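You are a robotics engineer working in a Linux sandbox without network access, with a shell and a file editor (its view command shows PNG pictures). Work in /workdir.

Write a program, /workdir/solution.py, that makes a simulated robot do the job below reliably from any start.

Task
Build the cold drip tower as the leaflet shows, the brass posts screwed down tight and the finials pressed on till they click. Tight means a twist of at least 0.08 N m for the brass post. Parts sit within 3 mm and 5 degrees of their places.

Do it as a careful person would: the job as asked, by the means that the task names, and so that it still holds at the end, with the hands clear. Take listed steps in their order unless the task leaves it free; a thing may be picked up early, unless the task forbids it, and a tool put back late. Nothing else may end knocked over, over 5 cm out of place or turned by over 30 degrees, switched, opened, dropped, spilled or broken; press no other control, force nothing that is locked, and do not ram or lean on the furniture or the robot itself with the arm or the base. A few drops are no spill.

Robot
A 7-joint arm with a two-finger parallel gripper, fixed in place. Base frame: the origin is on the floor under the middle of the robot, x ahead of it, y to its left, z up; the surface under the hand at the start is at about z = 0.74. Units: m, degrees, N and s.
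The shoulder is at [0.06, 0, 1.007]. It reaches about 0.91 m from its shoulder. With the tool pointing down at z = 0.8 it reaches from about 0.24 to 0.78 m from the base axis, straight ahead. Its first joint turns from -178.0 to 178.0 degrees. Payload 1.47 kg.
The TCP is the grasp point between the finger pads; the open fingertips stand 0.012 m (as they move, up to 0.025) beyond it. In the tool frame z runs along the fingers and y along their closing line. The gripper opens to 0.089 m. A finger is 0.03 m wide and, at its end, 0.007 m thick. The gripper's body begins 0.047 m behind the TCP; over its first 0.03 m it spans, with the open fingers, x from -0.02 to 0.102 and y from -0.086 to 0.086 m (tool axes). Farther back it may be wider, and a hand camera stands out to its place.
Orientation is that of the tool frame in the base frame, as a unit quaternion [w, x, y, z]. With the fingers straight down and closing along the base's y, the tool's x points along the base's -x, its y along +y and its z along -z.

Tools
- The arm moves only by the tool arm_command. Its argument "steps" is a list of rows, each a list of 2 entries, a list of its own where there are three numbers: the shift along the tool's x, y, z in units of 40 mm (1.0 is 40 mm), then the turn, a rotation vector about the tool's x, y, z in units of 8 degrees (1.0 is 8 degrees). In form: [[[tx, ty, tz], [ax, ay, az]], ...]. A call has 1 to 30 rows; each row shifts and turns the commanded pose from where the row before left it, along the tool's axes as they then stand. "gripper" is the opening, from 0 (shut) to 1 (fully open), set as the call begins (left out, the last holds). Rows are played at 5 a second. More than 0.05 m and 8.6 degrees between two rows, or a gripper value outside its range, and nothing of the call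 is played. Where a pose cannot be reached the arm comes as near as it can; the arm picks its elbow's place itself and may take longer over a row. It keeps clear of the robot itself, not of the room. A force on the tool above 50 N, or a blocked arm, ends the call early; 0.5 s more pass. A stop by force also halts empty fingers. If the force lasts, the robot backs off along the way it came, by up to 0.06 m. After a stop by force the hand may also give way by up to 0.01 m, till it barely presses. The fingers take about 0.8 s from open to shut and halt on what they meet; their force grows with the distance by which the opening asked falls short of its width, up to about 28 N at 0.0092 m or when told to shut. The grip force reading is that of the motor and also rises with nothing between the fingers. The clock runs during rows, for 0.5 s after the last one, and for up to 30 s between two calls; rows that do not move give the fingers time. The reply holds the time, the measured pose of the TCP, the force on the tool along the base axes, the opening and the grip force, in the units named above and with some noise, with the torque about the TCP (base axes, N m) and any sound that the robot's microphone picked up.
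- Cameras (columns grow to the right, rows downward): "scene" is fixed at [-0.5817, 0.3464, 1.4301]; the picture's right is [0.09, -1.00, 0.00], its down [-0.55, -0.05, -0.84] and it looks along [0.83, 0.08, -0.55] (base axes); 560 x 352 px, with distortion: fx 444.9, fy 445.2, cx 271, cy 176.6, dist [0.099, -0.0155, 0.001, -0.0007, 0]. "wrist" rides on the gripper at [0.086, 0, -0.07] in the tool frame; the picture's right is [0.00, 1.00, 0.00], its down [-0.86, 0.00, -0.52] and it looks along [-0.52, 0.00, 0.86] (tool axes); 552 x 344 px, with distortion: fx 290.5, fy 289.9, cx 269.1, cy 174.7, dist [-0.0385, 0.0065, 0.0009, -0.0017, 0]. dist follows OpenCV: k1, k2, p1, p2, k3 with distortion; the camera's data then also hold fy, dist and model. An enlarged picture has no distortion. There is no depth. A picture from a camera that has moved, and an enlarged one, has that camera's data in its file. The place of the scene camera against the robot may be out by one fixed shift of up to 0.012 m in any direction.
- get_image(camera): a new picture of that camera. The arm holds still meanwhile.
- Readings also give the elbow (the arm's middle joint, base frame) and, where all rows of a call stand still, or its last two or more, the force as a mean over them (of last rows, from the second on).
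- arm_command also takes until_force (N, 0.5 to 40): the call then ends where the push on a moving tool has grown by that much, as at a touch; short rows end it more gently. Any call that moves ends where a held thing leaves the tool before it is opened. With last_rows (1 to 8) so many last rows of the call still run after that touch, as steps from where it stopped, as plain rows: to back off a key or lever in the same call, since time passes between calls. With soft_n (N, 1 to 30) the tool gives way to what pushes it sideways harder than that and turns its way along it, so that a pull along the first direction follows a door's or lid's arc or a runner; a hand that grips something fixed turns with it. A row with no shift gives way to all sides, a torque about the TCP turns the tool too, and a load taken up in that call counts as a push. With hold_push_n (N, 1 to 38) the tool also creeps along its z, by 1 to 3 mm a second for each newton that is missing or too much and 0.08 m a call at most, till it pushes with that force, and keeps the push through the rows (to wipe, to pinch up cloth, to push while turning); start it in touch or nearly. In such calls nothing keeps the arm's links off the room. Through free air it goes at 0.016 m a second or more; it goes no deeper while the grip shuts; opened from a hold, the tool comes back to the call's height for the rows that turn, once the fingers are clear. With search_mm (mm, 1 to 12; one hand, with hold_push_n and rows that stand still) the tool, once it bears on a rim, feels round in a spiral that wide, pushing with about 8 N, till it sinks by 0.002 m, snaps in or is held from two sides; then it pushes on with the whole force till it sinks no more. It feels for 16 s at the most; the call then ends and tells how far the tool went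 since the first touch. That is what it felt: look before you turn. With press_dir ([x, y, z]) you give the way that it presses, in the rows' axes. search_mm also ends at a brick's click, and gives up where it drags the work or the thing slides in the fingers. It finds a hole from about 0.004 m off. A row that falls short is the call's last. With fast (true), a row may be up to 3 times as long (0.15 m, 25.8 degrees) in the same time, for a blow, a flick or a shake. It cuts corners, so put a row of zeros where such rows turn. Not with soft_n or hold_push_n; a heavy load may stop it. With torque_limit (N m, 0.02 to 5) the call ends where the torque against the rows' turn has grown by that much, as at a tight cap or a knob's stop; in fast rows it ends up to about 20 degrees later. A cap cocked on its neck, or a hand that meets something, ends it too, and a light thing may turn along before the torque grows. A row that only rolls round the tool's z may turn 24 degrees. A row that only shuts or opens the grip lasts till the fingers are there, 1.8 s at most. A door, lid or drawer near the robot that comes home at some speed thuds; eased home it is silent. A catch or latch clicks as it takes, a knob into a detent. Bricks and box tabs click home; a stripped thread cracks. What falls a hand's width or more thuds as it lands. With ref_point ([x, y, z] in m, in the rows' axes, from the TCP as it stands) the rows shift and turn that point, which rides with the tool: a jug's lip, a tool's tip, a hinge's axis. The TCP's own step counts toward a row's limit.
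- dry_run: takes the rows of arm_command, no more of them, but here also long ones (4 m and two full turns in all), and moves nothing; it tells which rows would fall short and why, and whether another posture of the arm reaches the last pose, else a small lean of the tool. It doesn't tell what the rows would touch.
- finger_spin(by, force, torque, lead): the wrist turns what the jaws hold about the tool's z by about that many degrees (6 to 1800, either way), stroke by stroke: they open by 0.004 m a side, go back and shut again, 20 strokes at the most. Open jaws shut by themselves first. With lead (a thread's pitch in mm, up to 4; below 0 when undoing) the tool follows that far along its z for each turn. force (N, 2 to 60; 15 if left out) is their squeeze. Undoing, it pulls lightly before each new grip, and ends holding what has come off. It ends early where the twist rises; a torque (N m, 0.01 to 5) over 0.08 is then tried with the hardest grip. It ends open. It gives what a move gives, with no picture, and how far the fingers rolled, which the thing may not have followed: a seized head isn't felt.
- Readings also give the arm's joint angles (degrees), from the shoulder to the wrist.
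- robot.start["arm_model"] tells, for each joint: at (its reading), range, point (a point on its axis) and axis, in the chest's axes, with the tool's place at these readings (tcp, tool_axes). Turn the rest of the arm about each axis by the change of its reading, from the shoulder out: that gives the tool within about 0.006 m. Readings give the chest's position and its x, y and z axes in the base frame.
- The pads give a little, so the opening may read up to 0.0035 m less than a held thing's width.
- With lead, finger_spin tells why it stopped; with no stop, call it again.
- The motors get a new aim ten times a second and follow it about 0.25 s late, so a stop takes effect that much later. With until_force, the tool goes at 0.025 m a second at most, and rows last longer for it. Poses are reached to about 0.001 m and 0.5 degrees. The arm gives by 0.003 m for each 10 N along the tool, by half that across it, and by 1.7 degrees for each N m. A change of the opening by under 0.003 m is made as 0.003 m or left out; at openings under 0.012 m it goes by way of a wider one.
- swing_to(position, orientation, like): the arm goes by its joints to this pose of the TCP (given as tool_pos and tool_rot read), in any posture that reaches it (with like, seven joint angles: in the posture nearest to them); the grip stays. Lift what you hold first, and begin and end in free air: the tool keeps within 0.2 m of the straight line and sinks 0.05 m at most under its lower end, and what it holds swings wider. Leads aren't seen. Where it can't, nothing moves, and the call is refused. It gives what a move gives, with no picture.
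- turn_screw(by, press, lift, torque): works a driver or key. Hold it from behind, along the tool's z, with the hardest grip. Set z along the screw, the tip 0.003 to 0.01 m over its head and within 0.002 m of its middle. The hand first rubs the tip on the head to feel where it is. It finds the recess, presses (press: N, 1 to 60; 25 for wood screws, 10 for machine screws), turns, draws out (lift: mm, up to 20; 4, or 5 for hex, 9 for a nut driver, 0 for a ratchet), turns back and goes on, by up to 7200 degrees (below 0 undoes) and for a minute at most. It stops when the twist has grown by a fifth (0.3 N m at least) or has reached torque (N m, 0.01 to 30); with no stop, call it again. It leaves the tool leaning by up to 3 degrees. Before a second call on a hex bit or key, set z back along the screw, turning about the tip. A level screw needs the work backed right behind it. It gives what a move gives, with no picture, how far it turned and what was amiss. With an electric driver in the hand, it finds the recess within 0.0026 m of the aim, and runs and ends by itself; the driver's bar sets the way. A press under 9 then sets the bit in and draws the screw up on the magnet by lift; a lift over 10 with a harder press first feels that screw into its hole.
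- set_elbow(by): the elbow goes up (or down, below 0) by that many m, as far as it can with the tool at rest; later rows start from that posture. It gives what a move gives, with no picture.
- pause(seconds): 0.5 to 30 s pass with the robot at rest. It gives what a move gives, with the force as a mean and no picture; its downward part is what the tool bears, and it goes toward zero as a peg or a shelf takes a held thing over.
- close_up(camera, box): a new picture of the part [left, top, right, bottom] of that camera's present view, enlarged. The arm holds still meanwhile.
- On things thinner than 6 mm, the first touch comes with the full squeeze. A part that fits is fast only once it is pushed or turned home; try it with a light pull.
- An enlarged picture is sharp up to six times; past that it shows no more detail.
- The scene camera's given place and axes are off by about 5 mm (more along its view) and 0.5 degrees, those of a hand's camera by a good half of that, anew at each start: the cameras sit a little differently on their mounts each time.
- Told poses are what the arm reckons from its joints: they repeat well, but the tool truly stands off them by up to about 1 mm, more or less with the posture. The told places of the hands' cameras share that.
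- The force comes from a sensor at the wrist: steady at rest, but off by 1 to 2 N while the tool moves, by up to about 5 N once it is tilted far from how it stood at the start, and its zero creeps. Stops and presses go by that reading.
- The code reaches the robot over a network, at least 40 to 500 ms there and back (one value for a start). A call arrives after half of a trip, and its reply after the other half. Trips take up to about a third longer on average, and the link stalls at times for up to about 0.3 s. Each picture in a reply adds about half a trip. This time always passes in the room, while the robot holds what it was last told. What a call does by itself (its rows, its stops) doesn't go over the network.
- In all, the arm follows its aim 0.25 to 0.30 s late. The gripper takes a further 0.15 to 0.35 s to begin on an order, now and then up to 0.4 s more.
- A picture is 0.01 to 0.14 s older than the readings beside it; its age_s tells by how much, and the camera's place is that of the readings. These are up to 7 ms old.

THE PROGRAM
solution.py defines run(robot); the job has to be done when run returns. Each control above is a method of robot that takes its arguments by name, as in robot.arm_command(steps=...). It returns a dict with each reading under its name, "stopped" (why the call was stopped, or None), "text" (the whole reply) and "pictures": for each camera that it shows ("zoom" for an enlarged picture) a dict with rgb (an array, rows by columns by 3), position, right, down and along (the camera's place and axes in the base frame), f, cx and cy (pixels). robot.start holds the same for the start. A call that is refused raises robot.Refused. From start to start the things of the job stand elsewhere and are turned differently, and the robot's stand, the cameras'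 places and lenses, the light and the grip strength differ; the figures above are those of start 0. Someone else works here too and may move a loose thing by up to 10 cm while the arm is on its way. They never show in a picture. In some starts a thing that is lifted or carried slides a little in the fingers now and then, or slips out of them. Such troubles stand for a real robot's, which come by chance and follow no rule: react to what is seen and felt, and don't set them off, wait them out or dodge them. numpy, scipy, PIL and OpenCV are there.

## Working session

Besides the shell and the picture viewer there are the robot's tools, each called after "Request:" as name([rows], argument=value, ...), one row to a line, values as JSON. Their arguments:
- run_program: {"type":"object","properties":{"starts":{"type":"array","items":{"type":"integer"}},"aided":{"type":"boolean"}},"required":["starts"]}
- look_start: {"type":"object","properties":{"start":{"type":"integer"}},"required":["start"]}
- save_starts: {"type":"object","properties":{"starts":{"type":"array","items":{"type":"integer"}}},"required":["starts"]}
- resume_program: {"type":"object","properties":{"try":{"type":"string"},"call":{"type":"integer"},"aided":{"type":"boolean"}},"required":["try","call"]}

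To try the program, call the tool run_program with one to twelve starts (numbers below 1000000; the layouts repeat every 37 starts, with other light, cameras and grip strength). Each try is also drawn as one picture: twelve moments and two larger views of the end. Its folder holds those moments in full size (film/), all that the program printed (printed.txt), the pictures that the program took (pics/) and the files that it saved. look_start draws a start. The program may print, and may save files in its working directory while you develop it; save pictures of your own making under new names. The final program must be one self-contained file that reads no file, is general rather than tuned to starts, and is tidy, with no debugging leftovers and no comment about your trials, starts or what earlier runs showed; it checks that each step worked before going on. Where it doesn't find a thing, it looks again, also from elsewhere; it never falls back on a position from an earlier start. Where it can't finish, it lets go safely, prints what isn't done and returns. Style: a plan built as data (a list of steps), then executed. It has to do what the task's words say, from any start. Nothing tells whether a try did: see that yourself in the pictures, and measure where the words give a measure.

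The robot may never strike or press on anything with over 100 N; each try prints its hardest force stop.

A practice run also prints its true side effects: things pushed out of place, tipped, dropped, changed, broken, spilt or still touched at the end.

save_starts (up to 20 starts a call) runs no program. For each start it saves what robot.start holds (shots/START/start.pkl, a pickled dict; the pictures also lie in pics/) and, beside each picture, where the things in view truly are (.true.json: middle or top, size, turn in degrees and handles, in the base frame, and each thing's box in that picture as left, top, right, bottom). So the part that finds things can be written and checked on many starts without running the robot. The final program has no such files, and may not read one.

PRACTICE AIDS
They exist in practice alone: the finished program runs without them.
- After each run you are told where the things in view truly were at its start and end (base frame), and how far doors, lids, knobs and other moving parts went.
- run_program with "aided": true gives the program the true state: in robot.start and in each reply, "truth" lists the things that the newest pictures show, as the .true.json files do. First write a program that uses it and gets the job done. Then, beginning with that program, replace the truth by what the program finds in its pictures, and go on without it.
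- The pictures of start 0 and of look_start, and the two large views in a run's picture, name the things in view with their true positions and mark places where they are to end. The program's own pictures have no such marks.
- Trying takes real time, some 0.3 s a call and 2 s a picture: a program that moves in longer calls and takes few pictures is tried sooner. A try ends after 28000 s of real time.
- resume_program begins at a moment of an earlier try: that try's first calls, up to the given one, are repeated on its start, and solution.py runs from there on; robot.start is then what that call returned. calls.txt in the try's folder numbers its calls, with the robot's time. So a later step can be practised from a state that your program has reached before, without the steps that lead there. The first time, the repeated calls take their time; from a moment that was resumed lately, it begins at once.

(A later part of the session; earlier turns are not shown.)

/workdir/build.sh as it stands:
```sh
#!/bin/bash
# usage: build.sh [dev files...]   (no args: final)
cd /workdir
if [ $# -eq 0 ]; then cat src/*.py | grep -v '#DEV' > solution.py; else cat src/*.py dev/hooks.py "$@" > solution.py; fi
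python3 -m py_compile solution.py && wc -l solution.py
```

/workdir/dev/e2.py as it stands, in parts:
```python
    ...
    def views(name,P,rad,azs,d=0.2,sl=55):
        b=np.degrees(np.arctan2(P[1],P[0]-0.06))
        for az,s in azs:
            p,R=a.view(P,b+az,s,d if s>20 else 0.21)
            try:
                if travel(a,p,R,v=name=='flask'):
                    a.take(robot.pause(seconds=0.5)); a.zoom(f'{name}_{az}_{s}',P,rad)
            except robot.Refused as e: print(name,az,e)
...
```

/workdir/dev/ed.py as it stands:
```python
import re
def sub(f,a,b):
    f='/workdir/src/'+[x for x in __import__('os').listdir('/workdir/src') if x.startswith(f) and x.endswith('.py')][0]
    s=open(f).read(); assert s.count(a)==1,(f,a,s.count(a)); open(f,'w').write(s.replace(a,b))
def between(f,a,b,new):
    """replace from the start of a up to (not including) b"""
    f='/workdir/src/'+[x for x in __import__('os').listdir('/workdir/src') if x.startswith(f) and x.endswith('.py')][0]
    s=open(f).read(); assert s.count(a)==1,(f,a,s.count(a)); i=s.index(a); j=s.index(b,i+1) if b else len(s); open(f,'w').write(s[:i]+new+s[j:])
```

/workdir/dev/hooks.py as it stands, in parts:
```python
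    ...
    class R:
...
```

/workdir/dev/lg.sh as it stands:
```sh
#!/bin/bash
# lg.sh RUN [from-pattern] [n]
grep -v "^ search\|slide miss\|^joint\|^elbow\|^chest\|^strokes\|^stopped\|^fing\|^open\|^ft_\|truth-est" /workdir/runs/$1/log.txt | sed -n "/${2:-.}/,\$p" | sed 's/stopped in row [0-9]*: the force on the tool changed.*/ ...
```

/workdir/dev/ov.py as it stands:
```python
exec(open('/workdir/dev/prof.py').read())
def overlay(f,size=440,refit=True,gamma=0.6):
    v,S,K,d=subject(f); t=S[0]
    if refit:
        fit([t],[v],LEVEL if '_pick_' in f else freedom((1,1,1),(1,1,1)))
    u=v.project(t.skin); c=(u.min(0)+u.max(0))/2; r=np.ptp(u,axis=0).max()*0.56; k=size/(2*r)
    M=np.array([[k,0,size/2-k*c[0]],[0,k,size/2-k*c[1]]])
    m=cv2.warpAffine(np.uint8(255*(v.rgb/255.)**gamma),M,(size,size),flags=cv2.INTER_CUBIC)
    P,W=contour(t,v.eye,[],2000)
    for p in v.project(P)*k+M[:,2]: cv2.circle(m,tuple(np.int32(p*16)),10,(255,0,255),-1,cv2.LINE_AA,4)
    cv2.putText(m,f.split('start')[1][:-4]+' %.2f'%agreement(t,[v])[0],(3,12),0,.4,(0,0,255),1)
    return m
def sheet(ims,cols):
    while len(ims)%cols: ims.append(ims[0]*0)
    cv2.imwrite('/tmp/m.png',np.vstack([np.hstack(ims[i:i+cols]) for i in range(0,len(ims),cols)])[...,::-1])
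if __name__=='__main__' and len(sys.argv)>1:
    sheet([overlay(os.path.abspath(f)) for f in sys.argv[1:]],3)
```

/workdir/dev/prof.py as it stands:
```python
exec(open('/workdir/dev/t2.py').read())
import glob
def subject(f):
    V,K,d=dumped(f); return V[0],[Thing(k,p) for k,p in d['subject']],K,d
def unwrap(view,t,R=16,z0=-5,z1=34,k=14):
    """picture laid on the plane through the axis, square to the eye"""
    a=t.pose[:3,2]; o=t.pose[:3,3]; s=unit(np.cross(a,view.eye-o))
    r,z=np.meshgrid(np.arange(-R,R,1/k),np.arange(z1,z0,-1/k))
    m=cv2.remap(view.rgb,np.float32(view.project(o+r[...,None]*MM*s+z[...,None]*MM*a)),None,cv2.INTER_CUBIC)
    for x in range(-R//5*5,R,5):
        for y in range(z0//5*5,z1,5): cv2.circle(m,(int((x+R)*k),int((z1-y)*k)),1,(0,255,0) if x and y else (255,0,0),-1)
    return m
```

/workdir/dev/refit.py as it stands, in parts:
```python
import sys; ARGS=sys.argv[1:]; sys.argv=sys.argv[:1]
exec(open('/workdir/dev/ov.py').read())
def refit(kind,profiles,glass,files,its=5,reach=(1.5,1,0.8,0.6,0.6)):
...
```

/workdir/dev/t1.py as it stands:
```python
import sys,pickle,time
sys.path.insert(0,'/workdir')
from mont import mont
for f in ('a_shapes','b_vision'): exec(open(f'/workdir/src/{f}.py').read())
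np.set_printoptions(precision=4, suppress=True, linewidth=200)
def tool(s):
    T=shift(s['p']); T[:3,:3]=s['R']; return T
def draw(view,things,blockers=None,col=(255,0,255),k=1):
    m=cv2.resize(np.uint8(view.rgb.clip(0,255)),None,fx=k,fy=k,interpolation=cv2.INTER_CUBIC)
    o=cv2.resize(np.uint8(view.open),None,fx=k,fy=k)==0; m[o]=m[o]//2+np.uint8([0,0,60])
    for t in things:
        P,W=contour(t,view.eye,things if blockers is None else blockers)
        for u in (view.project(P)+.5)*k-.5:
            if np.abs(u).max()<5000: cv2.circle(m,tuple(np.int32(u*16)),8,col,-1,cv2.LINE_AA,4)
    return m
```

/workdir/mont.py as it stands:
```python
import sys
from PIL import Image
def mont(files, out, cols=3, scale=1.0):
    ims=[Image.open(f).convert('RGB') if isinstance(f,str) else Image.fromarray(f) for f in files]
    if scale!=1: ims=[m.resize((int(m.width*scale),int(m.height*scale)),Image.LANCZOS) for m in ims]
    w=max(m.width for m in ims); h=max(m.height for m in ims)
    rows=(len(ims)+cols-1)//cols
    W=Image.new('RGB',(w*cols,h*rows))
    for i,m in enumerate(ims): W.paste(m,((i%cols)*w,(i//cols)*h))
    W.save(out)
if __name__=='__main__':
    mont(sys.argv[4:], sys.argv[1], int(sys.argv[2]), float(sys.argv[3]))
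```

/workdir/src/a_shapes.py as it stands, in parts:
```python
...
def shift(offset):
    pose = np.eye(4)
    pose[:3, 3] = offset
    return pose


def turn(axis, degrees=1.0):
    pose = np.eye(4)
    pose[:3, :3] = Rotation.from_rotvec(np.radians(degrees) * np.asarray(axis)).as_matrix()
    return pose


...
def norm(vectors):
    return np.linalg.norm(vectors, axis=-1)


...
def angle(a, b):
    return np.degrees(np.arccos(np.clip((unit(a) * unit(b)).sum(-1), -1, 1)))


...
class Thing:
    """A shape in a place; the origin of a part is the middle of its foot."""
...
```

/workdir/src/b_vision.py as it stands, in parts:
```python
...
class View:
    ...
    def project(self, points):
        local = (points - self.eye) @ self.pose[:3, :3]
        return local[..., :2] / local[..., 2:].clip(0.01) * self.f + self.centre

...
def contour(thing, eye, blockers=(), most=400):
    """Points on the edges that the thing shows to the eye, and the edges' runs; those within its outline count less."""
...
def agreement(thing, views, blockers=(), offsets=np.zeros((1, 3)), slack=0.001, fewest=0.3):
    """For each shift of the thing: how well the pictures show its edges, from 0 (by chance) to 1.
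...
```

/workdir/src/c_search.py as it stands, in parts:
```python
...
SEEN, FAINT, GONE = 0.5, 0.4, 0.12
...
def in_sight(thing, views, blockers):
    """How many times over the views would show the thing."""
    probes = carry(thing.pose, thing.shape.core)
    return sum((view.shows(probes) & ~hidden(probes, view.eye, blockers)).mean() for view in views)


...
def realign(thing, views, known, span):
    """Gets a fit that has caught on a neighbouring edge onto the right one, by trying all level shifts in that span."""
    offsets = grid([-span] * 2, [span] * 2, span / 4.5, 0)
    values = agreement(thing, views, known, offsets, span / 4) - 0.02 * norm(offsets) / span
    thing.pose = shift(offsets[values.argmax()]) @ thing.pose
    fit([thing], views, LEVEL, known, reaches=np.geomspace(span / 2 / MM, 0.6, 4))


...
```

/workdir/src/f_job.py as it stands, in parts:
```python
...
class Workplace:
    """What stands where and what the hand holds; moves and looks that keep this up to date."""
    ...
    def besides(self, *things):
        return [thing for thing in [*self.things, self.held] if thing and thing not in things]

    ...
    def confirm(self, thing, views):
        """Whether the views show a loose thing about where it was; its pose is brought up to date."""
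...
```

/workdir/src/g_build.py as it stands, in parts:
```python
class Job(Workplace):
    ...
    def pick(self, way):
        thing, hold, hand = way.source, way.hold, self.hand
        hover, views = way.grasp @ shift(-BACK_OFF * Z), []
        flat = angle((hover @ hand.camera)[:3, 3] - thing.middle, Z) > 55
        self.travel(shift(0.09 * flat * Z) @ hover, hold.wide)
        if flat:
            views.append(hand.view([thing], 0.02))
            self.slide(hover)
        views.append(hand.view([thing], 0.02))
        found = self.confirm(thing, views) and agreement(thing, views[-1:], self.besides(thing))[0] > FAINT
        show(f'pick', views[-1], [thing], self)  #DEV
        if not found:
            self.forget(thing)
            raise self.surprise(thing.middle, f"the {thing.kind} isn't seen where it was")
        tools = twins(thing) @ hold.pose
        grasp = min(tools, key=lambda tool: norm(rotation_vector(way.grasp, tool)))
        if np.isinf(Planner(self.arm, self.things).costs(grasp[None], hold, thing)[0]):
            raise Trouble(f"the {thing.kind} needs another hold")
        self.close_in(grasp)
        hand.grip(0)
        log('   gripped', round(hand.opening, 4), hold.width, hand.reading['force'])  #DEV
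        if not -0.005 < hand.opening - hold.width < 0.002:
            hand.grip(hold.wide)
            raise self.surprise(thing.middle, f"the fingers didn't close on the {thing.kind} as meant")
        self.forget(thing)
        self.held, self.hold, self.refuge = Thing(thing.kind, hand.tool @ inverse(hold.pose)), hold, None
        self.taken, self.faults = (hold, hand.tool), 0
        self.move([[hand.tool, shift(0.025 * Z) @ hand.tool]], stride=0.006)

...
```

```bash
cd /workdir && ./build.sh dev/none.py && cat > /tmp/t2.py <<'E'
import sys; sys.argv=sys.argv[:1]
exec(open('/workdir/dev/ov.py').read())
def log(*a): pass
rng=np.random.default_rng(0); R={}
F=sorted(glob.glob('/workdir/runs/01[67]_start*/v/*_pick_finial.pkl'))
for f in F:
    v,S,K,d=subject(f); t=S[0]
    w=Workplace.__new__(Workplace); w.held=None; w.things=[k for k in K if norm(k.middle-t.middle)>1e-6]
    a0=agreement(t,[v],w.things)[0]
    row=[]
    for r in (0,0.003,0.006):
        q=Thing(t.kind,shift(r*turn(Z,rng.uniform(0,360))[:3,0])@t.pose); ok=w.confirm(q,[v])
        row.append((round(norm(q.middle-t.middle)*1000,1) if ok else -1, round(angle(q.pose[:3,2],t.pose[:3,2])), round(agreement(q,[v],w.things)[0],2)))
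    print(f.split('runs/')[1], round(a0,2), round(angle(t.pose[:3,2],Z)), [tuple(map(float,x)) for x in row])
E
python3 /tmp/t2.py
```

```text
1853 solution.py
016_start1/v/057_pick_finial.pkl 0.76 84 [(0.3, 1.0, 0.76), (0.3, 1.0, 0.76), (0.3, 1.0, 0.76)]
016_start1/v/058_pick_finial.pkl 0.75 86 [(0.2, 0.0, 0.74), (0.2, 0.0, 0.74), (0.2, 0.0, 0.74)]
016_start1/v/063_pick_finial.pkl 0.75 85 [(0.3, 0.0, 0.75), (0.3, 0.0, 0.75), (0.3, 0.0, 0.75)]
016_start1/v/068_pick_finial.pkl 0.78 85 [(1.1, 1.0, 0.78), (1.8, 1.0, 0.78), (0.6, 1.0, 0.78)]
016_start2/v/056_pick_finial.pkl 0.75 79 [(0.2, 0.0, 0.75), (0.2, 0.0, 0.75), (0.2, 0.0, 0.75)]
016_start2/v/061_pick_finial.pkl 0.74 85 [(0.2, 0.0, 0.74), (0.2, 0.0, 0.74), (0.2, 0.0, 0.74)]
016_start2/v/066_pick_finial.pkl 0.79 84 [(0.2, 0.0, 0.79), (0.2, 0.0, 0.79), (0.2, 0.0, 0.79)]
016_start4/v/055_pick_finial.pkl 0.74 84 [(0.1, 0.0, 0.74), (0.1, 0.0, 0.74), (0.1, 0.0, 0.74)]
016_start4/v/060_pick_finial.pkl 0.77 85 [(0.2, 0.0, 0.77), (0.2, 0.0, 0.77), (0.2, 0.0, 0.77)]
016_start4/v/065_pick_finial.pkl 0.77 85 [(0.2, 0.0, 0.77), (0.2, 0.0, 0.77), (0.2, 0.0, 0.77)]
016_start8/v/056_pick_finial.pkl 0.84 84 [(0.0, 1.0, 0.85), (0.0, 1.0, 0.85), (0.0, 1.0, 0.85)]
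016_start8/v/061_pick_finial.pkl 0.84 82 [(0.1, 1.0, 0.84), (0.1, 0.0, 0.84), (0.1, 0.0, 0.84)]
016_start8/v/068_pick_finial.pkl 0.66 87 [(1.4, 7.0, 0.75), (1.4, 7.0, 0.75), (1.4, 7.0, 0.75)]
017_start12/v/055_pick_finial.pkl 0.73 85 [(0.1, 0.0, 0.73), (0.1, 0.0, 0.73), (0.1, 0.0, 0.73)]
017_start12/v/060_pick_finial.pkl 0.76 85 [(0.1, 0.0, 0.76), (0.1, 0.0, 0.76), (0.1, 0.0, 0.76)]
017_start12/v/065_pick_finial.pkl 0.75 86 [(4.9, 4.0, 0.81), (1.0, 1.0, 0.75), (1.3, 1.0, 0.75)]
017_start13/v/055_pick_finial.pkl 0.71 85 [(0.3, 0.0, 0.71), (0.3, 0.0, 0.71), (0.3, 0.0, 0.71)]
017_start13/v/061_pick_finial.pkl 0.75 85 [(0.2, 0.0, 0.75), (0.2, 0.0, 0.75), (0.2, 0.0, 0.75)]
017_start13/v/066_pick_finial.pkl 0.77 85 [(0.3, 0.0, 0.77), (0.3, 0.0, 0.77), (0.3, 0.0, 0.77)]
017_start13/v/071_pick_finial.pkl 0.67 86 [(0.0, 0.0, 0.66), (0.1, 0.0, 0.67), (0.1, 0.0, 0.67)]
017_start14/v/058_pick_finial.pkl 0.79 86 [(0.1, 0.0, 0.79), (0.1, 0.0, 0.79), (0.1, 0.0, 0.79)]
017_start14/v/063_pick_finial.pkl 0.72 85 [(0.1, 0.0, 0.72), (0.1, 0.0, 0.72), (0.1, 0.0, 0.72)]
017_start14/v/068_pick_finial.pkl 0.72 85 [(0.1, 0.0, 0.72), (0.1, 0.0, 0.72), (0.1, 0.0, 0.72)]
017_start15/v/055_pick_finial.pkl 0.81 87 [(0.2, 1.0, 0.81), (0.2, 1.0, 0.81), (0.2, 1.0, 0.81)]
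017_start15/v/060_pick_finial.pkl 0.77 85 [(0.3, 0.0, 0.77), (0.3, 0.0, 0.77), (0.3, 0.0, 0.77)]
017_start15/v/065_pick_finial.pkl 0.72 85 [(0.2, 1.0, 0.72), (0.2, 1.0, 0.72), (0.3, 1.0, 0.72)]
017_start16/v/055_pick_finial.pkl 0.79 85 [(0.3, 0.0, 0.79), (0.2, 0.0, 0.79), (0.2, 0.0, 0.79)]
017_start16/v/060_pick_finial.pkl 0.8 84 [(0.2, 0.0, 0.81), (0.2, 0.0, 0.81), (0.2, 0.0, 0.81)]
017_start17/v/056_pick_finial.pkl 0.76 85 [(0.1, 0.0, 0.76), (0.1, 0.0, 0.76), (0.1, 0.0, 0.76)]
017_start17/v/061_pick_finial.pkl 0.74 85 [(0.2, 0.0, 0.74), (0.2, 0.0, 0.74), (0.2, 0.0, 0.74)]
017_start17/v/066_pick_finial.pkl 0.75 85 [(0.0, 0.0, 0.75), (0.0, 0.0, 0.75), (0.0, 0.0, 0.75)]
```

```bash
cd /workdir && cat > /tmp/t3.py <<'E'
import sys; sys.argv=sys.argv[:1]
exec(open('/workdir/dev/ov.py').read())
def log(*a): pass
ims=[]
for f in ['/workdir/runs/017_start12/v/065_pick_finial.pkl','/workdir/runs/016_start8/v/068_pick_finial.pkl']:
    v,S,K,d=subject(f); t=S[0]
    w=Workplace.__new__(Workplace); w.held=None; w.things=[k for k in K if norm(k.middle-t.middle)>1e-6]
    q=copy(t); w.confirm(q,[v])
    print(t.middle*1000,q.middle*1000, [ (k['name'],np.array(k['centre'])*1000) for k in d['truth'] or [] if 'finial' in k['name']])
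    for x in (t,q):
        u=v.project(t.skin); c=(u.min(0)+u.max(0))/2; r=np.ptp(u,axis=0).max()*0.7; size=400; k=size/(2*r)
        M=np.array([[k,0,size/2-k*c[0]],[0,k,size/2-k*c[1]]])
        m=cv2.warpAffine(v.rgb,M,(size,size),flags=cv2.INTER_CUBIC)
        P,W=contour(x,v.eye,[],2000)
        for p in v.project(P)*k+M[:,2]: cv2.circle(m,tuple(np.int32(p*16)),14,(255,0,255),-1,cv2.LINE_AA,4)
        ims.append(m)
sheet(ims,4)
E
python3 /tmp/t3.py
```

```text
[ 62.1012 356.0383 749.6372] [ 63.2393 351.2964 749.2912] [('brass finial', array([ 62., 357., 750.])), ('brass finial', array([364., 313., 996.]))]
[333.553  367.2273 761.8771] [334.5812 368.111  761.6433] [('brass finial', array([379.,   7., 996.])), ('brass finial', array([380., 114., 996.]))]
```

View /tmp/m.png

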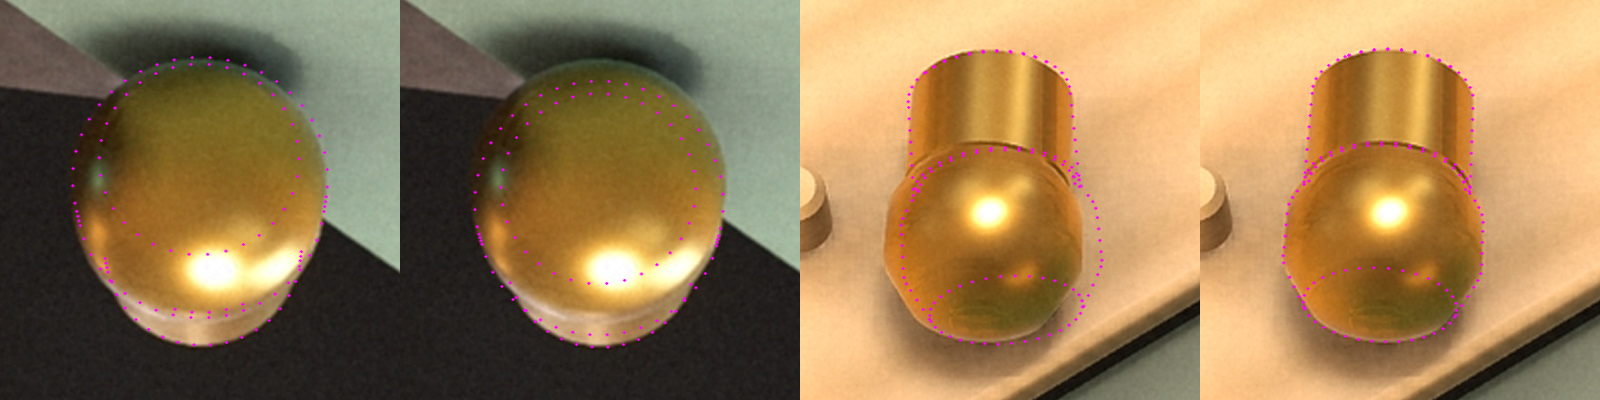

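```bash
cd /workdir && python3 - <<'E'
exec(open('dev/ed.py').read())
sub('c',"values = agreement(thing, views, known, offsets, span / 4) - 0.02 * norm(offsets) / span","values = agreement(thing, views, known, offsets, span / 4) - 12 * norm(offsets)")
E
./build.sh dev/none.py; python3 /tmp/t2.py | grep -v "(0\.[0-3], [01]\.0, 0\.[0-9]*), (0\.[0-3], [01]\.0, 0\.[0-9]*), (0\.[0-3]"; python3 /tmp/t1.py
```

```text
1853 solution.py
016_start1/v/068_pick_finial.pkl 0.78 85 [(0.3, 2.0, 0.78), (0.6, 1.0, 0.79), (0.6, 1.0, 0.78)]
016_start8/v/068_pick_finial.pkl 0.66 87 [(1.4, 7.0, 0.75), (1.4, 7.0, 0.75), (1.4, 7.0, 0.75)]
017_start12/v/065_pick_finial.pkl 0.75 86 [(0.9, 1.0, 0.75), (0.6, 1.0, 0.75), (1.3, 1.0, 0.75)]
brass post 12 max err [0.1 0.1] missed [0 0] false [0 0]
flask 5 max err [0. 0.] missed [0 0] false [0 0]
walnut yoke 4 max err [0.4 0.4] missed [0 0] false [0 0]
brew cylinder 4 max err [0.2 0.2] missed [0 0] false [0 0]
sieve 4 max err [0.5 0.5] missed [0 0] false [0 0]
spreader 5 max err [0.1 0.1] missed [0 0] false [0 0]
black post 13 max err [0.2 0.2] missed [0 0] false [2 1]
maple yoke 4 max err [0.2 0.2] missed [0 0] false [0 0]
finial 13 max err [0.9 3.2] missed [0 0] false [1 0]
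valve 9 max err [0.5 0.5] missed [0 0] false [0 0]
water cylinder 4 max err [0.  0.1] missed [0 0] false [0 0]
lid 5 max err [0. 0.] missed [0 0] false [0 0]
```

```bash
cd /workdir && cat > /tmp/t4.py <<'E'
import sys; sys.argv=sys.argv[:1]
exec(open('/workdir/dev/ov.py').read())
L=[]
def log(*a): L.append(a)
rng=np.random.default_rng(0); R={}
F=sorted(glob.glob('/workdir/runs/01[567]_start*/v/*_pick_*.pkl'))
for f in F:
    v,S,K,d=subject(f); t=S[0]
    w=Workplace.__new__(Workplace); w.held=None; w.things=[k for k in K if norm(k.middle-t.middle)>1e-6]
    a=agreement(t,[v],w.things)[0]
    if a<0.4: continue
    R.setdefault(t.kind,[[],[]])[0].append(a)
    if t.kind not in ('black post','finial','brass post','valve'): continue
    for r in (0.025,0.04):
        q=Thing(t.kind,shift(r*turn(Z,rng.uniform(0,360))[:3,0])@t.pose); ok=w.confirm(q,[v])
        if ok and norm(q.middle-t.middle)>0.003: R[t.kind][1].append((round(float(L[-1][2]),2), round(float(norm(q.middle-t.middle))*1000), round(float(angle(t.pose[:3,2],Z))), round(float(in_sight(q,[v],w.things)),1)))
for k,(a,b) in R.items(): print(k,len(a),np.sort(a)[:5],b)
E
python3 /tmp/t4.py
```

```text
brass post 55 [0.7187 0.7304 0.7571 0.7841 0.793 ] []
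flask 22 [0.806  0.8233 0.8484 0.8573 0.8623] []
walnut yoke 21 [0.4474 0.8663 0.8669 0.8689 0.8797] []
brew cylinder 20 [0.722  0.7331 0.7374 0.7404 0.7454] []
sieve 17 [0.749  0.8205 0.8236 0.8253 0.8306] []
spreader 18 [0.8924 0.9776 0.9792 0.9799 0.9809] []
black post 49 [0.7375 0.7744 0.7746 0.7908 0.791 ] [(0.49, 28, 0, 1.0), (0.43, 20, 0, 1.0), (0.46, 42, 0, 0.9)]
maple yoke 15 [0.8703 0.8724 0.8835 0.8883 0.8896] []
finial 48 [0.6578 0.6647 0.6669 0.6683 0.7062] []
valve 22 [0.6388 0.6892 0.7806 0.7807 0.7835] []
water cylinder 13 [0.6718 0.6902 0.731  0.7355 0.7396] []
lid 16 [0.8177 0.9029 0.9307 0.9449 0.9471] []
```

```bash
cd /workdir && grep -h "confirm" runs/01[5678]_start*/log.txt | awk '{v=0; for(i=1;i<=NF;i++) if ($i ~ /^\[/) {v=$(i-1); break}; if (v>0.3 && v<0.62) print}' | cut -c1-80; grep -B3 -A6 "confirm walnut yoke 0.4" runs/01[567]_start*/log.txt | cut -c1-170 | head -30
```

```text
   confirm walnut yoke 0.39 [ 0.15 -1.41  0.  ]
   confirm walnut yoke 0.32 [0.2  0.31 0.  ]
   confirm cup 0.54 [-0.3   0.55 -0.  ]
   confirm finial 0.38 [-0.98 -0.29 -1.41]
   confirm cup 0.48 [-0.11 -0.   -0.  ]
   confirm cup 0.57 [-0.09  0.07 -0.  ]
   confirm cup 0.58 [-0.12 -0.09 -0.  ]
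   confirm cup 0.59 [ 0.12  0.09 -0.  ]
   confirm finial 0.5 [0.4  0.57 0.35]
   confirm black post 0.36 [ 0.    0.53 -0.02]
   confirm leaflet 0.58 [-1.26  2.9  -0.  ]
   confirm water cylinder 0.59 [-1.16 -0.93 -0.  ]
   confirm water cylinder 0.61 [0.27 0.06 0.  ]
   confirm water cylinder 0.61 [ 0.05 -0.04 -0.  ]
   confirm brass post 0.41 [0.05 0.59 1.24]
   confirm brass post 0.55 [0.09 0.38 0.18]
   confirm brass post 0.61 [ 0.4   1.03 -0.05]
```

```bash
cd /workdir && python3 - <<'E'
exec(open('dev/ed.py').read())
sub('g',"""        found = self.confirm(thing, views) and agreement(thing, views[-1:], self.besides(thing))[0] > FAINT
""","""        enough = FAINT if self.faults else SEEN
        found = self.confirm(thing, views) and agreement(thing, views[-1:], self.besides(thing))[0] > enough
""")
E
./build.sh dev/roll.py
```

```text
1881 solution.py
```

Request:
run_program(starts=[13,50], aided=true)

```text
start 13: the program ran to its end; ended at 310 s after 210 calls; force stops 0; side effects: none; picture: runs/019_start13/film.png
truly, at the start (base frame, m): black post middle [0.114, 0.692, 0.816], turned -8.0 degrees; black post middle [0.183, 0.682, 0.816], turned -8.0 degrees; black post middle [0.252, 0.673, 0.816], turned -8.0 degrees; walnut yoke middle [0.531, 0.228, 0.746], turned 47.0 degrees; maple yoke middle [0.784, 0.242, 0.746], turned 43.0 degrees; amber flask middle [0.243, 0.279, 0.776], turned -103.0 degrees; brew cylinder middle [0.548, -0.027, 0.774], turned 27.0 degrees; steel sieve middle [0.632, -0.109, 0.761], turned -29.0 degrees; china spreader middle [0.422, 0.173, 0.748], turned 136.0 degrees; drip valve middle [0.055, 0.401, 0.764], turned -120.0 degrees; water cylinder middle [0.258, 0.432, 0.774], turned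 -38.0 degrees; walnut lid middle [-0.016, 0.523, 0.754], turned 44.0 degrees; brass post middle [0.105, 0.627, 0.807], turned -8.0 degrees; brass finial middle [0.374, 0.562, 0.75], turned -129.0 degrees; brass post middle [0.174, 0.618, 0.807], turned -8.0 degrees; brass finial middle [0.065, 0.51, 0.75], turned 49.0 degrees
truly, at the end (base frame, m): black post middle [0.114, 0.692, 0.816], turned -8.0 degrees; black post middle [0.183, 0.682, 0.816], turned -8.0 degrees; black post middle [0.252, 0.673, 0.816], turned -8.0 degrees; walnut yoke middle [0.531, 0.228, 0.746], turned 47.0 degrees; maple yoke middle [0.784, 0.242, 0.746], turned 43.0 degrees; amber flask middle [0.243, 0.279, 0.776], turned -103.0 degrees; brew cylinder middle [0.548, -0.027, 0.774], turned 27.0 degrees; steel sieve middle [0.632, -0.109, 0.761], turned -29.0 degrees; china spreader middle [0.422, 0.173, 0.748], turned 136.0 degrees; drip valve middle [0.055, 0.401, 0.764], turned -120.0 degrees; water cylinder middle [0.258, 0.432, 0.774], turned -38.0 degrees; walnut lid middle [-0.016, 0.523, 0.754], turned 44.0 degrees; brass post middle [0.432, 0.377, 0.823], turned -98.0 degrees; brass post middle [0.174, 0.618, 0.807], turned -8.0 degrees; brass finial middle [0.065, 0.51, 0.75], turned 49.0 degrees; brass post middle [0.244, 0.609, 0.807], turned -8.0 degrees

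start 50: the program ran to its end; ended at 481 s after 263 calls; force stops 0; side effects: none; picture: runs/019_start50/film.png
truly, at the start (base frame, m): black post middle [0.114, 0.692, 0.816], turned -8.0 degrees; black post middle [0.183, 0.682, 0.816], turned -8.0 degrees; black post middle [0.252, 0.673, 0.816], turned -8.0 degrees; walnut yoke middle [0.531, 0.228, 0.746], turned 47.0 degrees; maple yoke middle [0.784, 0.242, 0.746], turned 43.0 degrees; amber flask middle [0.243, 0.279, 0.776], turned -103.0 degrees; brew cylinder middle [0.548, -0.027, 0.774], turned 27.0 degrees; steel sieve middle [0.632, -0.109, 0.761], turned -29.0 degrees; china spreader middle [0.422, 0.173, 0.748], turned 136.0 degrees; drip valve middle [0.055, 0.401, 0.764], turned -120.0 degrees; water cylinder middle [0.258, 0.432, 0.774], turned -38.0 degrees; walnut lid middle [-0.016, 0.523, 0.754], turned 44.0 degrees; brass post middle [0.105, 0.627, 0.807], turned -8.0 degrees; brass finial middle [0.374, 0.562, 0.75], turned -129.0 degrees; brass post middle [0.174, 0.618, 0.807], turned -8.0 degrees; brass finial middle [0.065, 0.51, 0.75], turned 49.0 degrees
truly, at the end (base frame, m): black post middle [0.114, 0.692, 0.816], turned -8.0 degrees; black post middle [0.183, 0.683, 0.816], turned -8.0 degrees; black post middle [0.252, 0.673, 0.816], turned -8.0 degrees; walnut yoke middle [0.531, 0.228, 0.746], turned 47.0 degrees; maple yoke middle [0.784, 0.242, 0.746], turned 43.0 degrees; amber flask middle [0.243, 0.279, 0.776], turned -103.0 degrees; brew cylinder middle [0.548, -0.027, 0.774], turned 27.0 degrees; steel sieve middle [0.632, -0.109, 0.761], turned -29.0 degrees; china spreader middle [0.422, 0.173, 0.748], turned 136.0 degrees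; drip valve middle [0.055, 0.401, 0.764], turned -120.0 degrees; water cylinder middle [0.258, 0.432, 0.774], turned -38.0 degrees; walnut lid middle [-0.016, 0.523, 0.754], turned 44.0 degrees; brass post middle [0.433, 0.375, 0.823], turned -76.0 degrees; brass post middle [0.174, 0.618, 0.807], turned -8.0 degrees; brass finial middle [0.065, 0.51, 0.75], turned 49.0 degrees; brass post middle [0.244, 0.609, 0.807], turned -8.0 degrees
Trying to put the brass post at corner 1: there was no room to take the brass post to its place.
Trying to put the brass post at corner 1: there was no room to take the brass post to its place.
```

```bash
cd /workdir; dev/lg.sh 019_start50 lay 70; echo ------; dev/lg.sh 019_start13 lay 30
```

```text
lay 22 8.527264078563324
 confirm brass post 0.84 [0.64 0.91 0. ]
 gripped 0.018 0.018 [0.1, 0.1, 0.1]
 carry 3 5.32
 in hand 0.75 [ 1.3 -0.17 -2.96] [ 0. 14. -0.]
STEP put the brass post at corner 1 t 264.2 real 319 calls 168
TROUBLE there was no room to take the brass post to its place
STEP put the brass post at corner 1 t 329.6 real 418 calls 195
 confirm brass post 0.89 [0.31 2.87 0.35]
TROUBLE there was no room to take the brass post to its place
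STEP put the brass post at corner 1 t 399.1 real 513 calls 222
 confirm brass post 0.88 [-0.41 -5.55 -0.7 ]
 way 7.64 to goal tilts [30, 60] 0.018
 confirm brass post 0.85 [-0.1 0.9 0.24]
 gripped 0.018 0.018 [-0.2, 0.1, 0.1]
 carry 3 5.33
 in hand 0.84 [ 0.09 -0.25 0.09] [ 0. 2. -0.]
 seat [0.75] [-0.32 0.28 0. ]
 touch 12.5 [-0.07 -0.21 12.47] [-0.4, -0.1, 0.2] F
 searched 1.7 [ 0.13 -1.71 1.67] [0.4, 0.4, 0.5] stopped in row 5: it sank and bears again, or is held from two sides; the commanded pose is now the measured one
 sighting brass post 0.85 [0.16 0.06 4.17] 0.1
------
lay 22 8.529566101784793
 confirm brass post 0.85 [0.2 0.26 0. ]
 gripped 0.0181 0.018 [0.8, -2.4, 0.4]
 carry 3 4.55
 in hand 0.84 [ 3. -0.21 -9.65] [ 0.1 3.8 -0.1]
STEP put the brass post at corner 1 t 241.4 real 313 calls 166
 way 8.24 to goal tilts [29, 60] 0.018
 confirm brass post 0.88 [ 0.03 -0.18 0.39]
 gripped 0.0176 0.018 [0.5, -1.3, 0.0]
 carry 3 5.18
 in hand 0.88 [ 1.34 -3. -1. ] [-0. 2.1 0. ]
 seat [0.76] [0.23 0.16 0. ]
 in hand 0.87 [ 1.36 -3.03 -0.95] [-0. 2. 0.]
 seat [0.77] [ 0.04 -0.06 0. ]
 touch 3.1 [ 0.58 -1.09 3.13] [0.7, -1.1, 0.4] F
 sighting brass post 0.75 [-0.02 0.3 4.13] 0.3
```

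View /workdir/runs/019_start50/film.png

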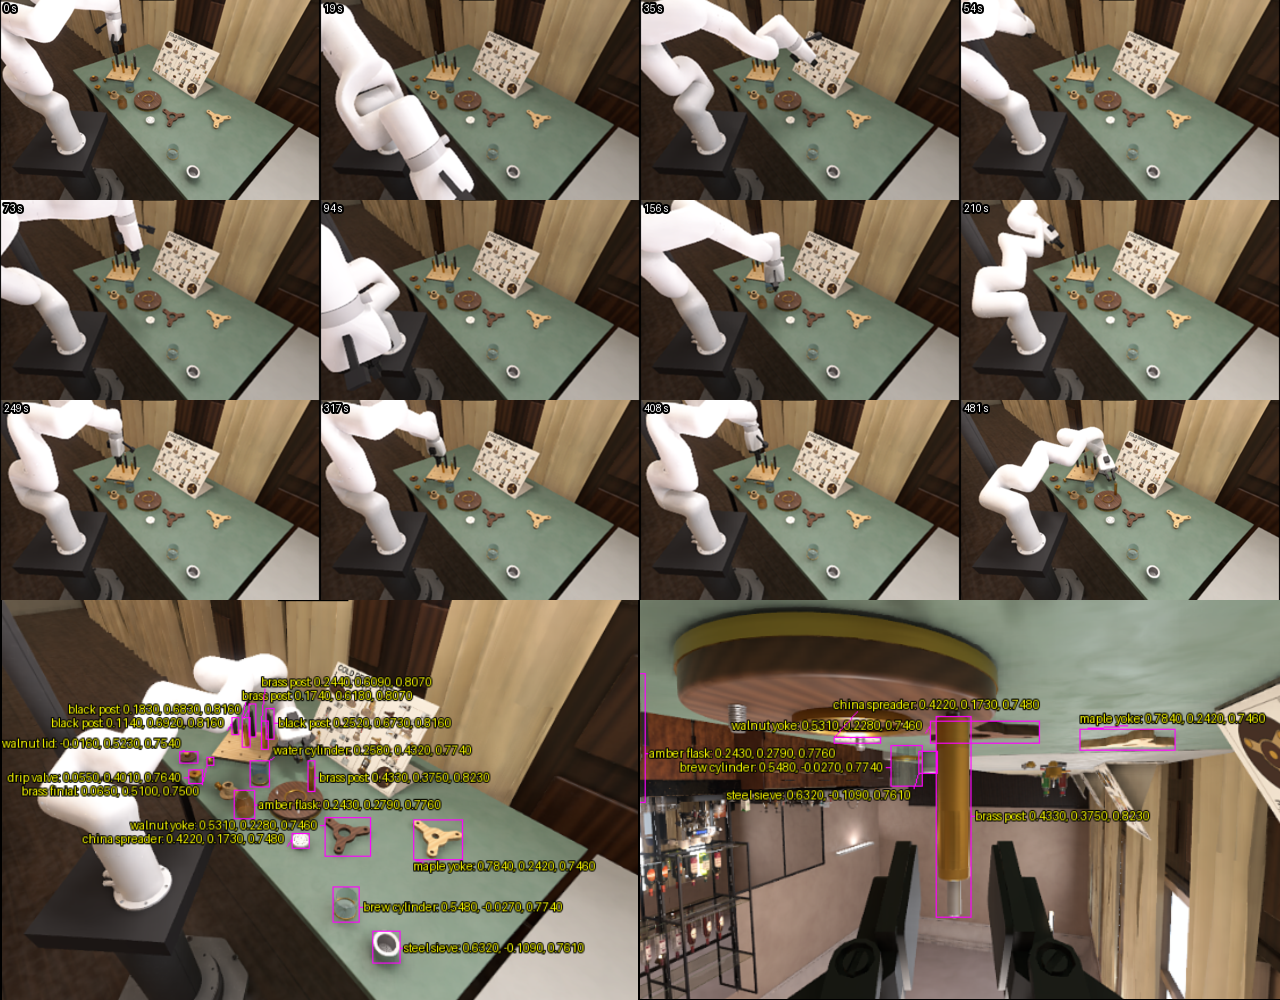

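```bash
cd /workdir && ./build.sh dev/none.py
```

```text
1854 solution.py
```

Request:
run_program(starts=[16,18,19,0,5,9], aided=true)

```text
start 16: the program ran to its end; ended at 1325 s after 583 calls; force stops 0; side effects: none; picture: runs/020_start16/film.png
truly, at the start (base frame, m): black post middle [0.58, 0.373, 0.816], turned -92.0 degrees; black post middle [0.578, 0.303, 0.816], turned -92.0 degrees; black post middle [0.576, 0.233, 0.816], turned -92.0 degrees; walnut yoke middle [0.541, -0.196, 0.746], turned 175.0 degrees; maple yoke middle [0.601, -0.441, 0.746], turned -77.0 degrees; amber flask middle [0.32, -0.04, 0.776], turned 166.0 degrees; brew cylinder middle [0.409, -0.32, 0.774], turned -71.0 degrees; steel sieve middle [0.315, -0.416, 0.761], turned 72.0 degrees; china spreader middle [0.303, -0.177, 0.748], turned 121.0 degrees; drip valve middle [0.628, 0.127, 0.764], turned 129.0 degrees; water cylinder middle [0.314, 0.075, 0.774], turned -168.0 degrees; walnut lid middle [0.309, 0.334, 0.754], turned 160.0 degrees; brass post middle [0.515, 0.375, 0.807], turned -92.0 degrees; brass finial middle [0.621, 0.292, 0.75], turned 40.0 degrees; brass post middle [0.513, 0.305, 0.807], turned -92.0 degrees; brass finial middle [0.443, 0.467, 0.75], turned 90.0 degrees
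truly, at the end (base frame, m): black post middle [0.429, -0.043, 0.928], turned -140.0 degrees; black post middle [0.429, 0.064, 0.928], turned -113.0 degrees; black post middle [0.523, 0.011, 0.928], turned -114.0 degrees; walnut yoke middle [0.476, 0.01, 0.858], turned -90.0 degrees; maple yoke middle [0.476, 0.011, 0.975], turned -90.0 degrees; amber flask middle [0.46, 0.01, 0.8], turned -165.0 degrees; brew cylinder middle [0.461, 0.01, 0.884], turned -32.0 degrees; steel sieve middle [0.46, 0.01, 0.906], turned 131.0 degrees; china spreader middle [0.461, 0.01, 0.928], turned 151.0 degrees; drip valve middle [0.46, 0.011, 0.976], turned 137.0 degrees; water cylinder middle [0.461, 0.011, 1.024], turned 178.0 degrees; walnut lid middle [0.46, 0.01, 1.066], turned 110.0 degrees; brass post middle [0.522, 0.011, 0.82], turned -123.0 degrees; brass finial middle [0.429, -0.043, 0.996], turned -103.0 degrees; brass post middle [0.429, -0.043, 0.82], turned -133.0 degrees; brass finial middle [0.523, 0.011, 0.996], turned 85.0 degrees
The tower is built.

start 18: the program ran to its end; ended at 1460 s after 569 calls; force stops 0; side effects: none; picture: runs/020_start18/film.png
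truly, at the start (base frame, m): black post middle [0.572, 0.238, 0.816], turned -95.0 degrees; black post middle [0.566, 0.168, 0.816], turned -95.0 degrees; black post middle [0.56, 0.098, 0.816], turned -95.0 degrees; walnut yoke middle [0.566, -0.348, 0.746], turned -74.0 degrees; maple yoke middle [0.567, -0.522, 0.746], turned -78.0 degrees; amber flask middle [0.603, -0.157, 0.776], turned 75.0 degrees; brew cylinder middle [0.313, -0.203, 0.774], turned 169.0 degrees; steel sieve middle [0.333, -0.304, 0.761], turned -148.0 degrees; china spreader middle [0.405, -0.585, 0.748], turned 176.0 degrees; drip valve middle [0.352, 0.27, 0.764], turned -138.0 degrees; water cylinder middle [0.442, 0.346, 0.774], turned -159.0 degrees; walnut lid middle [0.318, 0.159, 0.754], turned -47.0 degrees; brass post middle [0.507, 0.243, 0.807], turned -95.0 degrees; brass finial middle [0.348, 0.326, 0.75], turned -176.0 degrees; brass post middle [0.501, 0.173, 0.807], turned -95.0 degrees; brass finial middle [0.611, 0.149, 0.75], turned 134.0 degrees
truly, at the end (base frame, m): black post middle [0.429, -0.193, 0.928], turned -147.0 degrees; black post middle [0.522, -0.14, 0.928], turned -134.0 degrees; black post middle [0.429, -0.086, 0.928], turned -115.0 degrees; walnut yoke middle [0.476, -0.14, 0.858], turned -90.0 degrees; maple yoke middle [0.476, -0.14, 0.975], turned -91.0 degrees; amber flask middle [0.459, -0.14, 0.8], turned 92.0 degrees; brew cylinder middle [0.461, -0.14, 0.884], turned -170.0 degrees; steel sieve middle [0.461, -0.139, 0.906], turned -119.0 degrees; china spreader middle [0.46, -0.14, 0.928], turned -142.0 degrees; drip valve middle [0.459, -0.14, 0.976], turned 159.0 degrees; water cylinder middle [0.46, -0.14, 1.024], turned 137.0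 degrees; walnut lid middle [0.46, -0.14, 1.066], turned -148.0 degrees; brass post middle [0.43, -0.086, 0.82], turned -128.0 degrees; brass finial middle [0.429, -0.086, 0.996], turned 45.0 degrees; brass post middle [0.522, -0.14, 0.82], turned -133.0 degrees; brass finial middle [0.429, -0.193, 0.996], turned -112.0 degrees
The tower is built.

start 19: the program ran to its end; ended at 1278 s after 579 calls; force stops 0; side effects: none; picture: runs/020_start19/film.png
truly, at the start (base frame, m): black post middle [0.527, 0.349, 0.816], turned -96.0 degrees; black post middle [0.521, 0.279, 0.816], turned -96.0 degrees; black post middle [0.514, 0.21, 0.816], turned -96.0 degrees; walnut yoke middle [0.445, -0.197, 0.746], turned 49.0 degrees; maple yoke middle [0.644, -0.383, 0.746], turned 93.0 degrees; amber flask middle [0.309, -0.156, 0.776], turned -81.0 degrees; brew cylinder middle [0.301, -0.292, 0.774], turned -134.0 degrees; steel sieve middle [0.419, -0.422, 0.761], turned 63.0 degrees; china spreader middle [0.381, -0.51, 0.748], turned -69.0 degrees; drip valve middle [0.25, 0.085, 0.764], turned 39.0 degrees; water cylinder middle [0.254, 0.292, 0.774], turned 130.0 degrees; walnut lid middle [0.359, 0.475, 0.754], turned -2.0 degrees; brass post middle [0.463, 0.355, 0.807], turned -96.0 degrees; brass finial middle [0.269, 0.479, 0.75], turned -12.0 degrees; brass post middle [0.456, 0.286, 0.807], turned -96.0 degrees; brass finial middle [0.431, 0.438, 0.75], turned -153.0 degrees
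truly, at the end (base frame, m): black post middle [0.379, 0.064, 0.928], turned -124.0 degrees; black post middle [0.379, -0.043, 0.928], turned -135.0 degrees; black post middle [0.472, 0.01, 0.928], turned -116.0 degrees; walnut yoke middle [0.401, 0.024, 0.858], turned 30.0 degrees; maple yoke middle [0.403, 0.024, 0.975], turned 30.0 degrees; amber flask middle [0.41, 0.011, 0.8], turned -52.0 degrees; brew cylinder middle [0.41, 0.011, 0.884], turned -82.0 degrees; steel sieve middle [0.411, 0.011, 0.906], turned 115.0 degrees; china spreader middle [0.411, 0.011, 0.928], turned -11.0 degrees; drip valve middle [0.412, 0.011, 0.976], turned 31.0 degrees; water cylinder middle [0.411, 0.011, 1.024], turned 69.0 degrees; brass post middle [0.379, 0.064, 0.82], turned -102.0 degrees; brass finial middle [0.379, -0.043, 0.996], turned -75.0 degrees; brass post middle [0.472, 0.01, 0.82], turned -128.0 degrees; brass finial middle [0.472, 0.01, 0.996], turned 56.0 degrees; brass post middle [0.379, -0.043, 0.82], turned -106.0 degrees
The tower is built.

start 0: the program ran to its end; ended at 1395 s after 580 calls; force stops 0; side effects: none; picture: runs/020_start0/film.png
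truly, at the start (base frame, m): black post middle [0.144, 0.683, 0.816], turned -39.0 degrees; black post middle [0.199, 0.639, 0.816], turned -39.0 degrees; black post middle [0.253, 0.595, 0.816], turned -39.0 degrees; walnut yoke middle [0.57, 0.306, 0.746], turned -31.0 degrees; maple yoke middle [0.764, 0.1, 0.746], turned -36.0 degrees; amber flask middle [0.562, 0.065, 0.776], turned -99.0 degrees; brew cylinder middle [0.412, 0.129, 0.774], turned 85.0 degrees; steel sieve middle [0.443, 0.232, 0.761], turned 5.0 degrees; china spreader middle [0.293, 0.231, 0.748], turned -95.0 degrees; drip valve middle [0.174, 0.32, 0.764], turned 13.0 degrees; water cylinder middle [-0.033, 0.657, 0.774], turned -159.0 degrees; walnut lid middle [0.005, 0.508, 0.754], turned -109.0 degrees; brass post middle [0.103, 0.632, 0.807], turned -39.0 degrees; brass finial middle [0.209, 0.763, 0.75], turned -90.0 degrees; brass post middle [0.158, 0.588, 0.807], turned -39.0 degrees; brass finial middle [0.188, 0.425, 0.75], turned -136.0 degrees
truly, at the end (base frame, m): black post middle [0.37, 0.308, 0.928], turned 172.0 degrees; black post middle [0.293, 0.383, 0.928], turned -64.0 degrees; black post middle [0.397, 0.412, 0.928], turned -50.0 degrees; walnut yoke middle [0.365, 0.38, 0.858], turned -45.0 degrees; maple yoke middle [0.338, 0.372, 0.975], turned 75.0 degrees; amber flask middle [0.353, 0.368, 0.8], turned -60.0 degrees; brew cylinder middle [0.353, 0.368, 0.884], turned 119.0 degrees; steel sieve middle [0.353, 0.368, 0.906], turned 30.0 degrees; china spreader middle [0.352, 0.367, 0.928], turned -47.0 degrees; drip valve middle [0.353, 0.368, 0.976], turned 9.0 degrees; water cylinder middle [0.354, 0.368, 1.024], turned 160.0 degrees; walnut lid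 middle [0.353, 0.368, 1.066], turned -154.0 degrees; brass post middle [0.293, 0.383, 0.82], turned -66.0 degrees; brass finial middle [0.37, 0.308, 0.996], turned 40.0 degrees; brass post middle [0.397, 0.412, 0.82], turned -60.0 degrees; brass finial middle [0.397, 0.412, 0.996], turned -42.0 degrees
The tower is built.

start 5: the program ran to its end; ended at 1944 s after 835 calls; force stops 0; side effects: none; picture: runs/020_start5/film.png
truly, at the start (base frame, m): black post middle [0.547, 0.342, 0.816], turned -95.0 degrees; black post middle [0.541, 0.273, 0.816], turned -95.0 degrees; black post middle [0.534, 0.203, 0.816], turned -95.0 degrees; walnut yoke middle [0.509, -0.249, 0.746], turned -60.0 degrees; amber flask middle [0.611, -0.007, 0.776], turned -160.0 degrees; brew cylinder middle [0.297, -0.322, 0.774], turned -99.0 degrees; steel sieve middle [0.408, -0.485, 0.761], turned 98.0 degrees; china spreader middle [0.298, -0.232, 0.748], turned 59.0 degrees; drip valve middle [0.262, -0.069, 0.764], turned 114.0 degrees; water cylinder middle [0.3, 0.317, 0.774], turned -32.0 degrees; walnut lid middle [0.334, 0.477, 0.754], turned -160.0 degrees; brass post middle [0.483, 0.348, 0.807], turned -95.0 degrees; brass finial middle [0.575, 0.126, 0.75], turned 114.0 degrees; brass post middle [0.476, 0.279, 0.807], turned -95.0 degrees; brass finial middle [0.513, 0.089, 0.75], turned 108.0 degrees; brass post middle [0.469, 0.209, 0.807], turned -95.0 degrees
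truly, at the end (base frame, m): black post middle [0.428, 0.014, 0.928], turned -127.0 degrees; black post middle [0.429, -0.094, 0.928], turned -138.0 degrees; black post middle [0.522, -0.039, 0.928], turned -129.0 degrees; walnut yoke middle [0.453, -0.027, 0.858], turned 30.0 degrees; maple yoke middle [0.475, -0.039, 0.975], turned -89.0 degrees; amber flask middle [0.459, -0.041, 0.8], turned -163.0 degrees; brew cylinder middle [0.461, -0.04, 0.884], turned -55.0 degrees; steel sieve middle [0.46, -0.039, 0.906], turned 149.0 degrees; china spreader middle [0.459, -0.039, 0.928], turned 89.0 degrees; drip valve middle [0.262, -0.069, 0.764], turned 114.0 degrees; water cylinder middle [0.3, 0.317, 0.774], turned -32.0 degrees; walnut lid middle [0.334, 0.477, 0.754], turned -160.0 degrees; brass post middle [0.522, -0.039, 0.82], turned -138.0 degrees; brass finial middle [0.558, -0.023, 0.75], turned -128.0 degrees; brass post middle [0.429, -0.094, 0.82], turned -129.0 degrees; brass post middle [0.428, 0.014, 0.82], turned -114.0 degrees
Trying to put the finial at corner 1: the finial slipped out of the fingers.
Trying to put the finial at corner 1: the finial needs another hold.
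Trying to put the finial at corner 1: the finial slipped out of the fingers.
Trying to put the finial at corner 2: the finial needs another hold.
Trying to put the finial at corner 3: there was no room to take the finial to its place.
Trying to put the finial at corner 3: there was no room to take the finial to its place.
Trying to put the finial at corner 3: there was no room to take the finial to its place.
Trying to put the finial at corner 3: there was no room to take the finial to its place.
Trying to put the finial at corner 3: there was no room to take the finial to its place.
Trying to put the finial at corner 3: there was no room to take the finial to its place.
Trying to put the finial at corner 3: there was no room to take the finial to its place.
Trying to put the finial at corner 3: there was no room to take the finial to its place.
Trying to put the finial at corner 3: there was no room to take the finial to its place.
Trying to put the finial at corner 3: there was no room to take the finial to its place.
Not done: put the finial at corner 3; press the finial at corner 3; put the valve; put the water cylinder; put the lid.

start 9: the program ran to its end; ended at 1595 s after 646 calls; force stops 0; side effects: none; picture: runs/020_start9/film.png
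truly, at the start (base frame, m): black post middle [0.143, 0.75, 0.816], turned -39.0 degrees; black post middle [0.198, 0.706, 0.816], turned -39.0 degrees; black post middle [0.252, 0.662, 0.816], turned -39.0 degrees; walnut yoke middle [0.564, 0.232, 0.746], turned -114.0 degrees; maple yoke middle [0.694, 0.111, 0.746], turned 41.0 degrees; amber flask middle [0.271, 0.229, 0.776], turned -90.0 degrees; brew cylinder middle [0.477, 0.05, 0.774], turned -63.0 degrees; steel sieve middle [0.556, -0.018, 0.761], turned 10.0 degrees; china spreader middle [0.367, 0.153, 0.748], turned 91.0 degrees; drip valve middle [0.21, 0.455, 0.764], turned 19.0 degrees; water cylinder middle [0.393, 0.517, 0.774], turned 130.0 degrees; walnut lid middle [-0.075, 0.593, 0.754], turned 131.0 degrees; brass post middle [0.102, 0.699, 0.807], turned -39.0 degrees; brass finial middle [0.276, 0.496, 0.75], turned -129.0 degrees; brass post middle [0.157, 0.655, 0.807], turned -39.0 degrees; brass finial middle [0.021, 0.674, 0.75], turned 144.0 degrees
truly, at the end (base frame, m): black post middle [0.37, 0.308, 0.928], turned 76.0 degrees; black post middle [0.294, 0.384, 0.928], turned 67.0 degrees; black post middle [0.398, 0.412, 0.928], turned 147.0 degrees; walnut yoke middle [0.365, 0.38, 0.858], turned -45.0 degrees; maple yoke middle [0.359, 0.353, 0.975], turned -165.0 degrees; amber flask middle [0.353, 0.368, 0.8], turned -71.0 degrees; brew cylinder middle [0.354, 0.369, 0.884], turned -19.0 degrees; steel sieve middle [0.354, 0.369, 0.906], turned 63.0 degrees; china spreader middle [0.354, 0.368, 0.928], turned 118.0 degrees; drip valve middle [0.354, 0.369, 0.976], turned 14.0 degrees; water cylinder middle [0.354, 0.369, 1.024], turned 21.0 degrees; walnut lid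 middle [0.354, 0.369, 1.066], turned 85.0 degrees; brass post middle [0.37, 0.308, 0.82], turned 174.0 degrees; brass finial middle [0.294, 0.384, 0.996], turned -155.0 degrees; brass post middle [0.398, 0.412, 0.82], turned -62.0 degrees; brass finial middle [0.37, 0.308, 0.996], turned -80.0 degrees
Trying to put the flask: the fingers didn't close on the flask as meant.
Trying to put the finial at corner 3: the finial slipped out of the fingers.
The tower is built.
```

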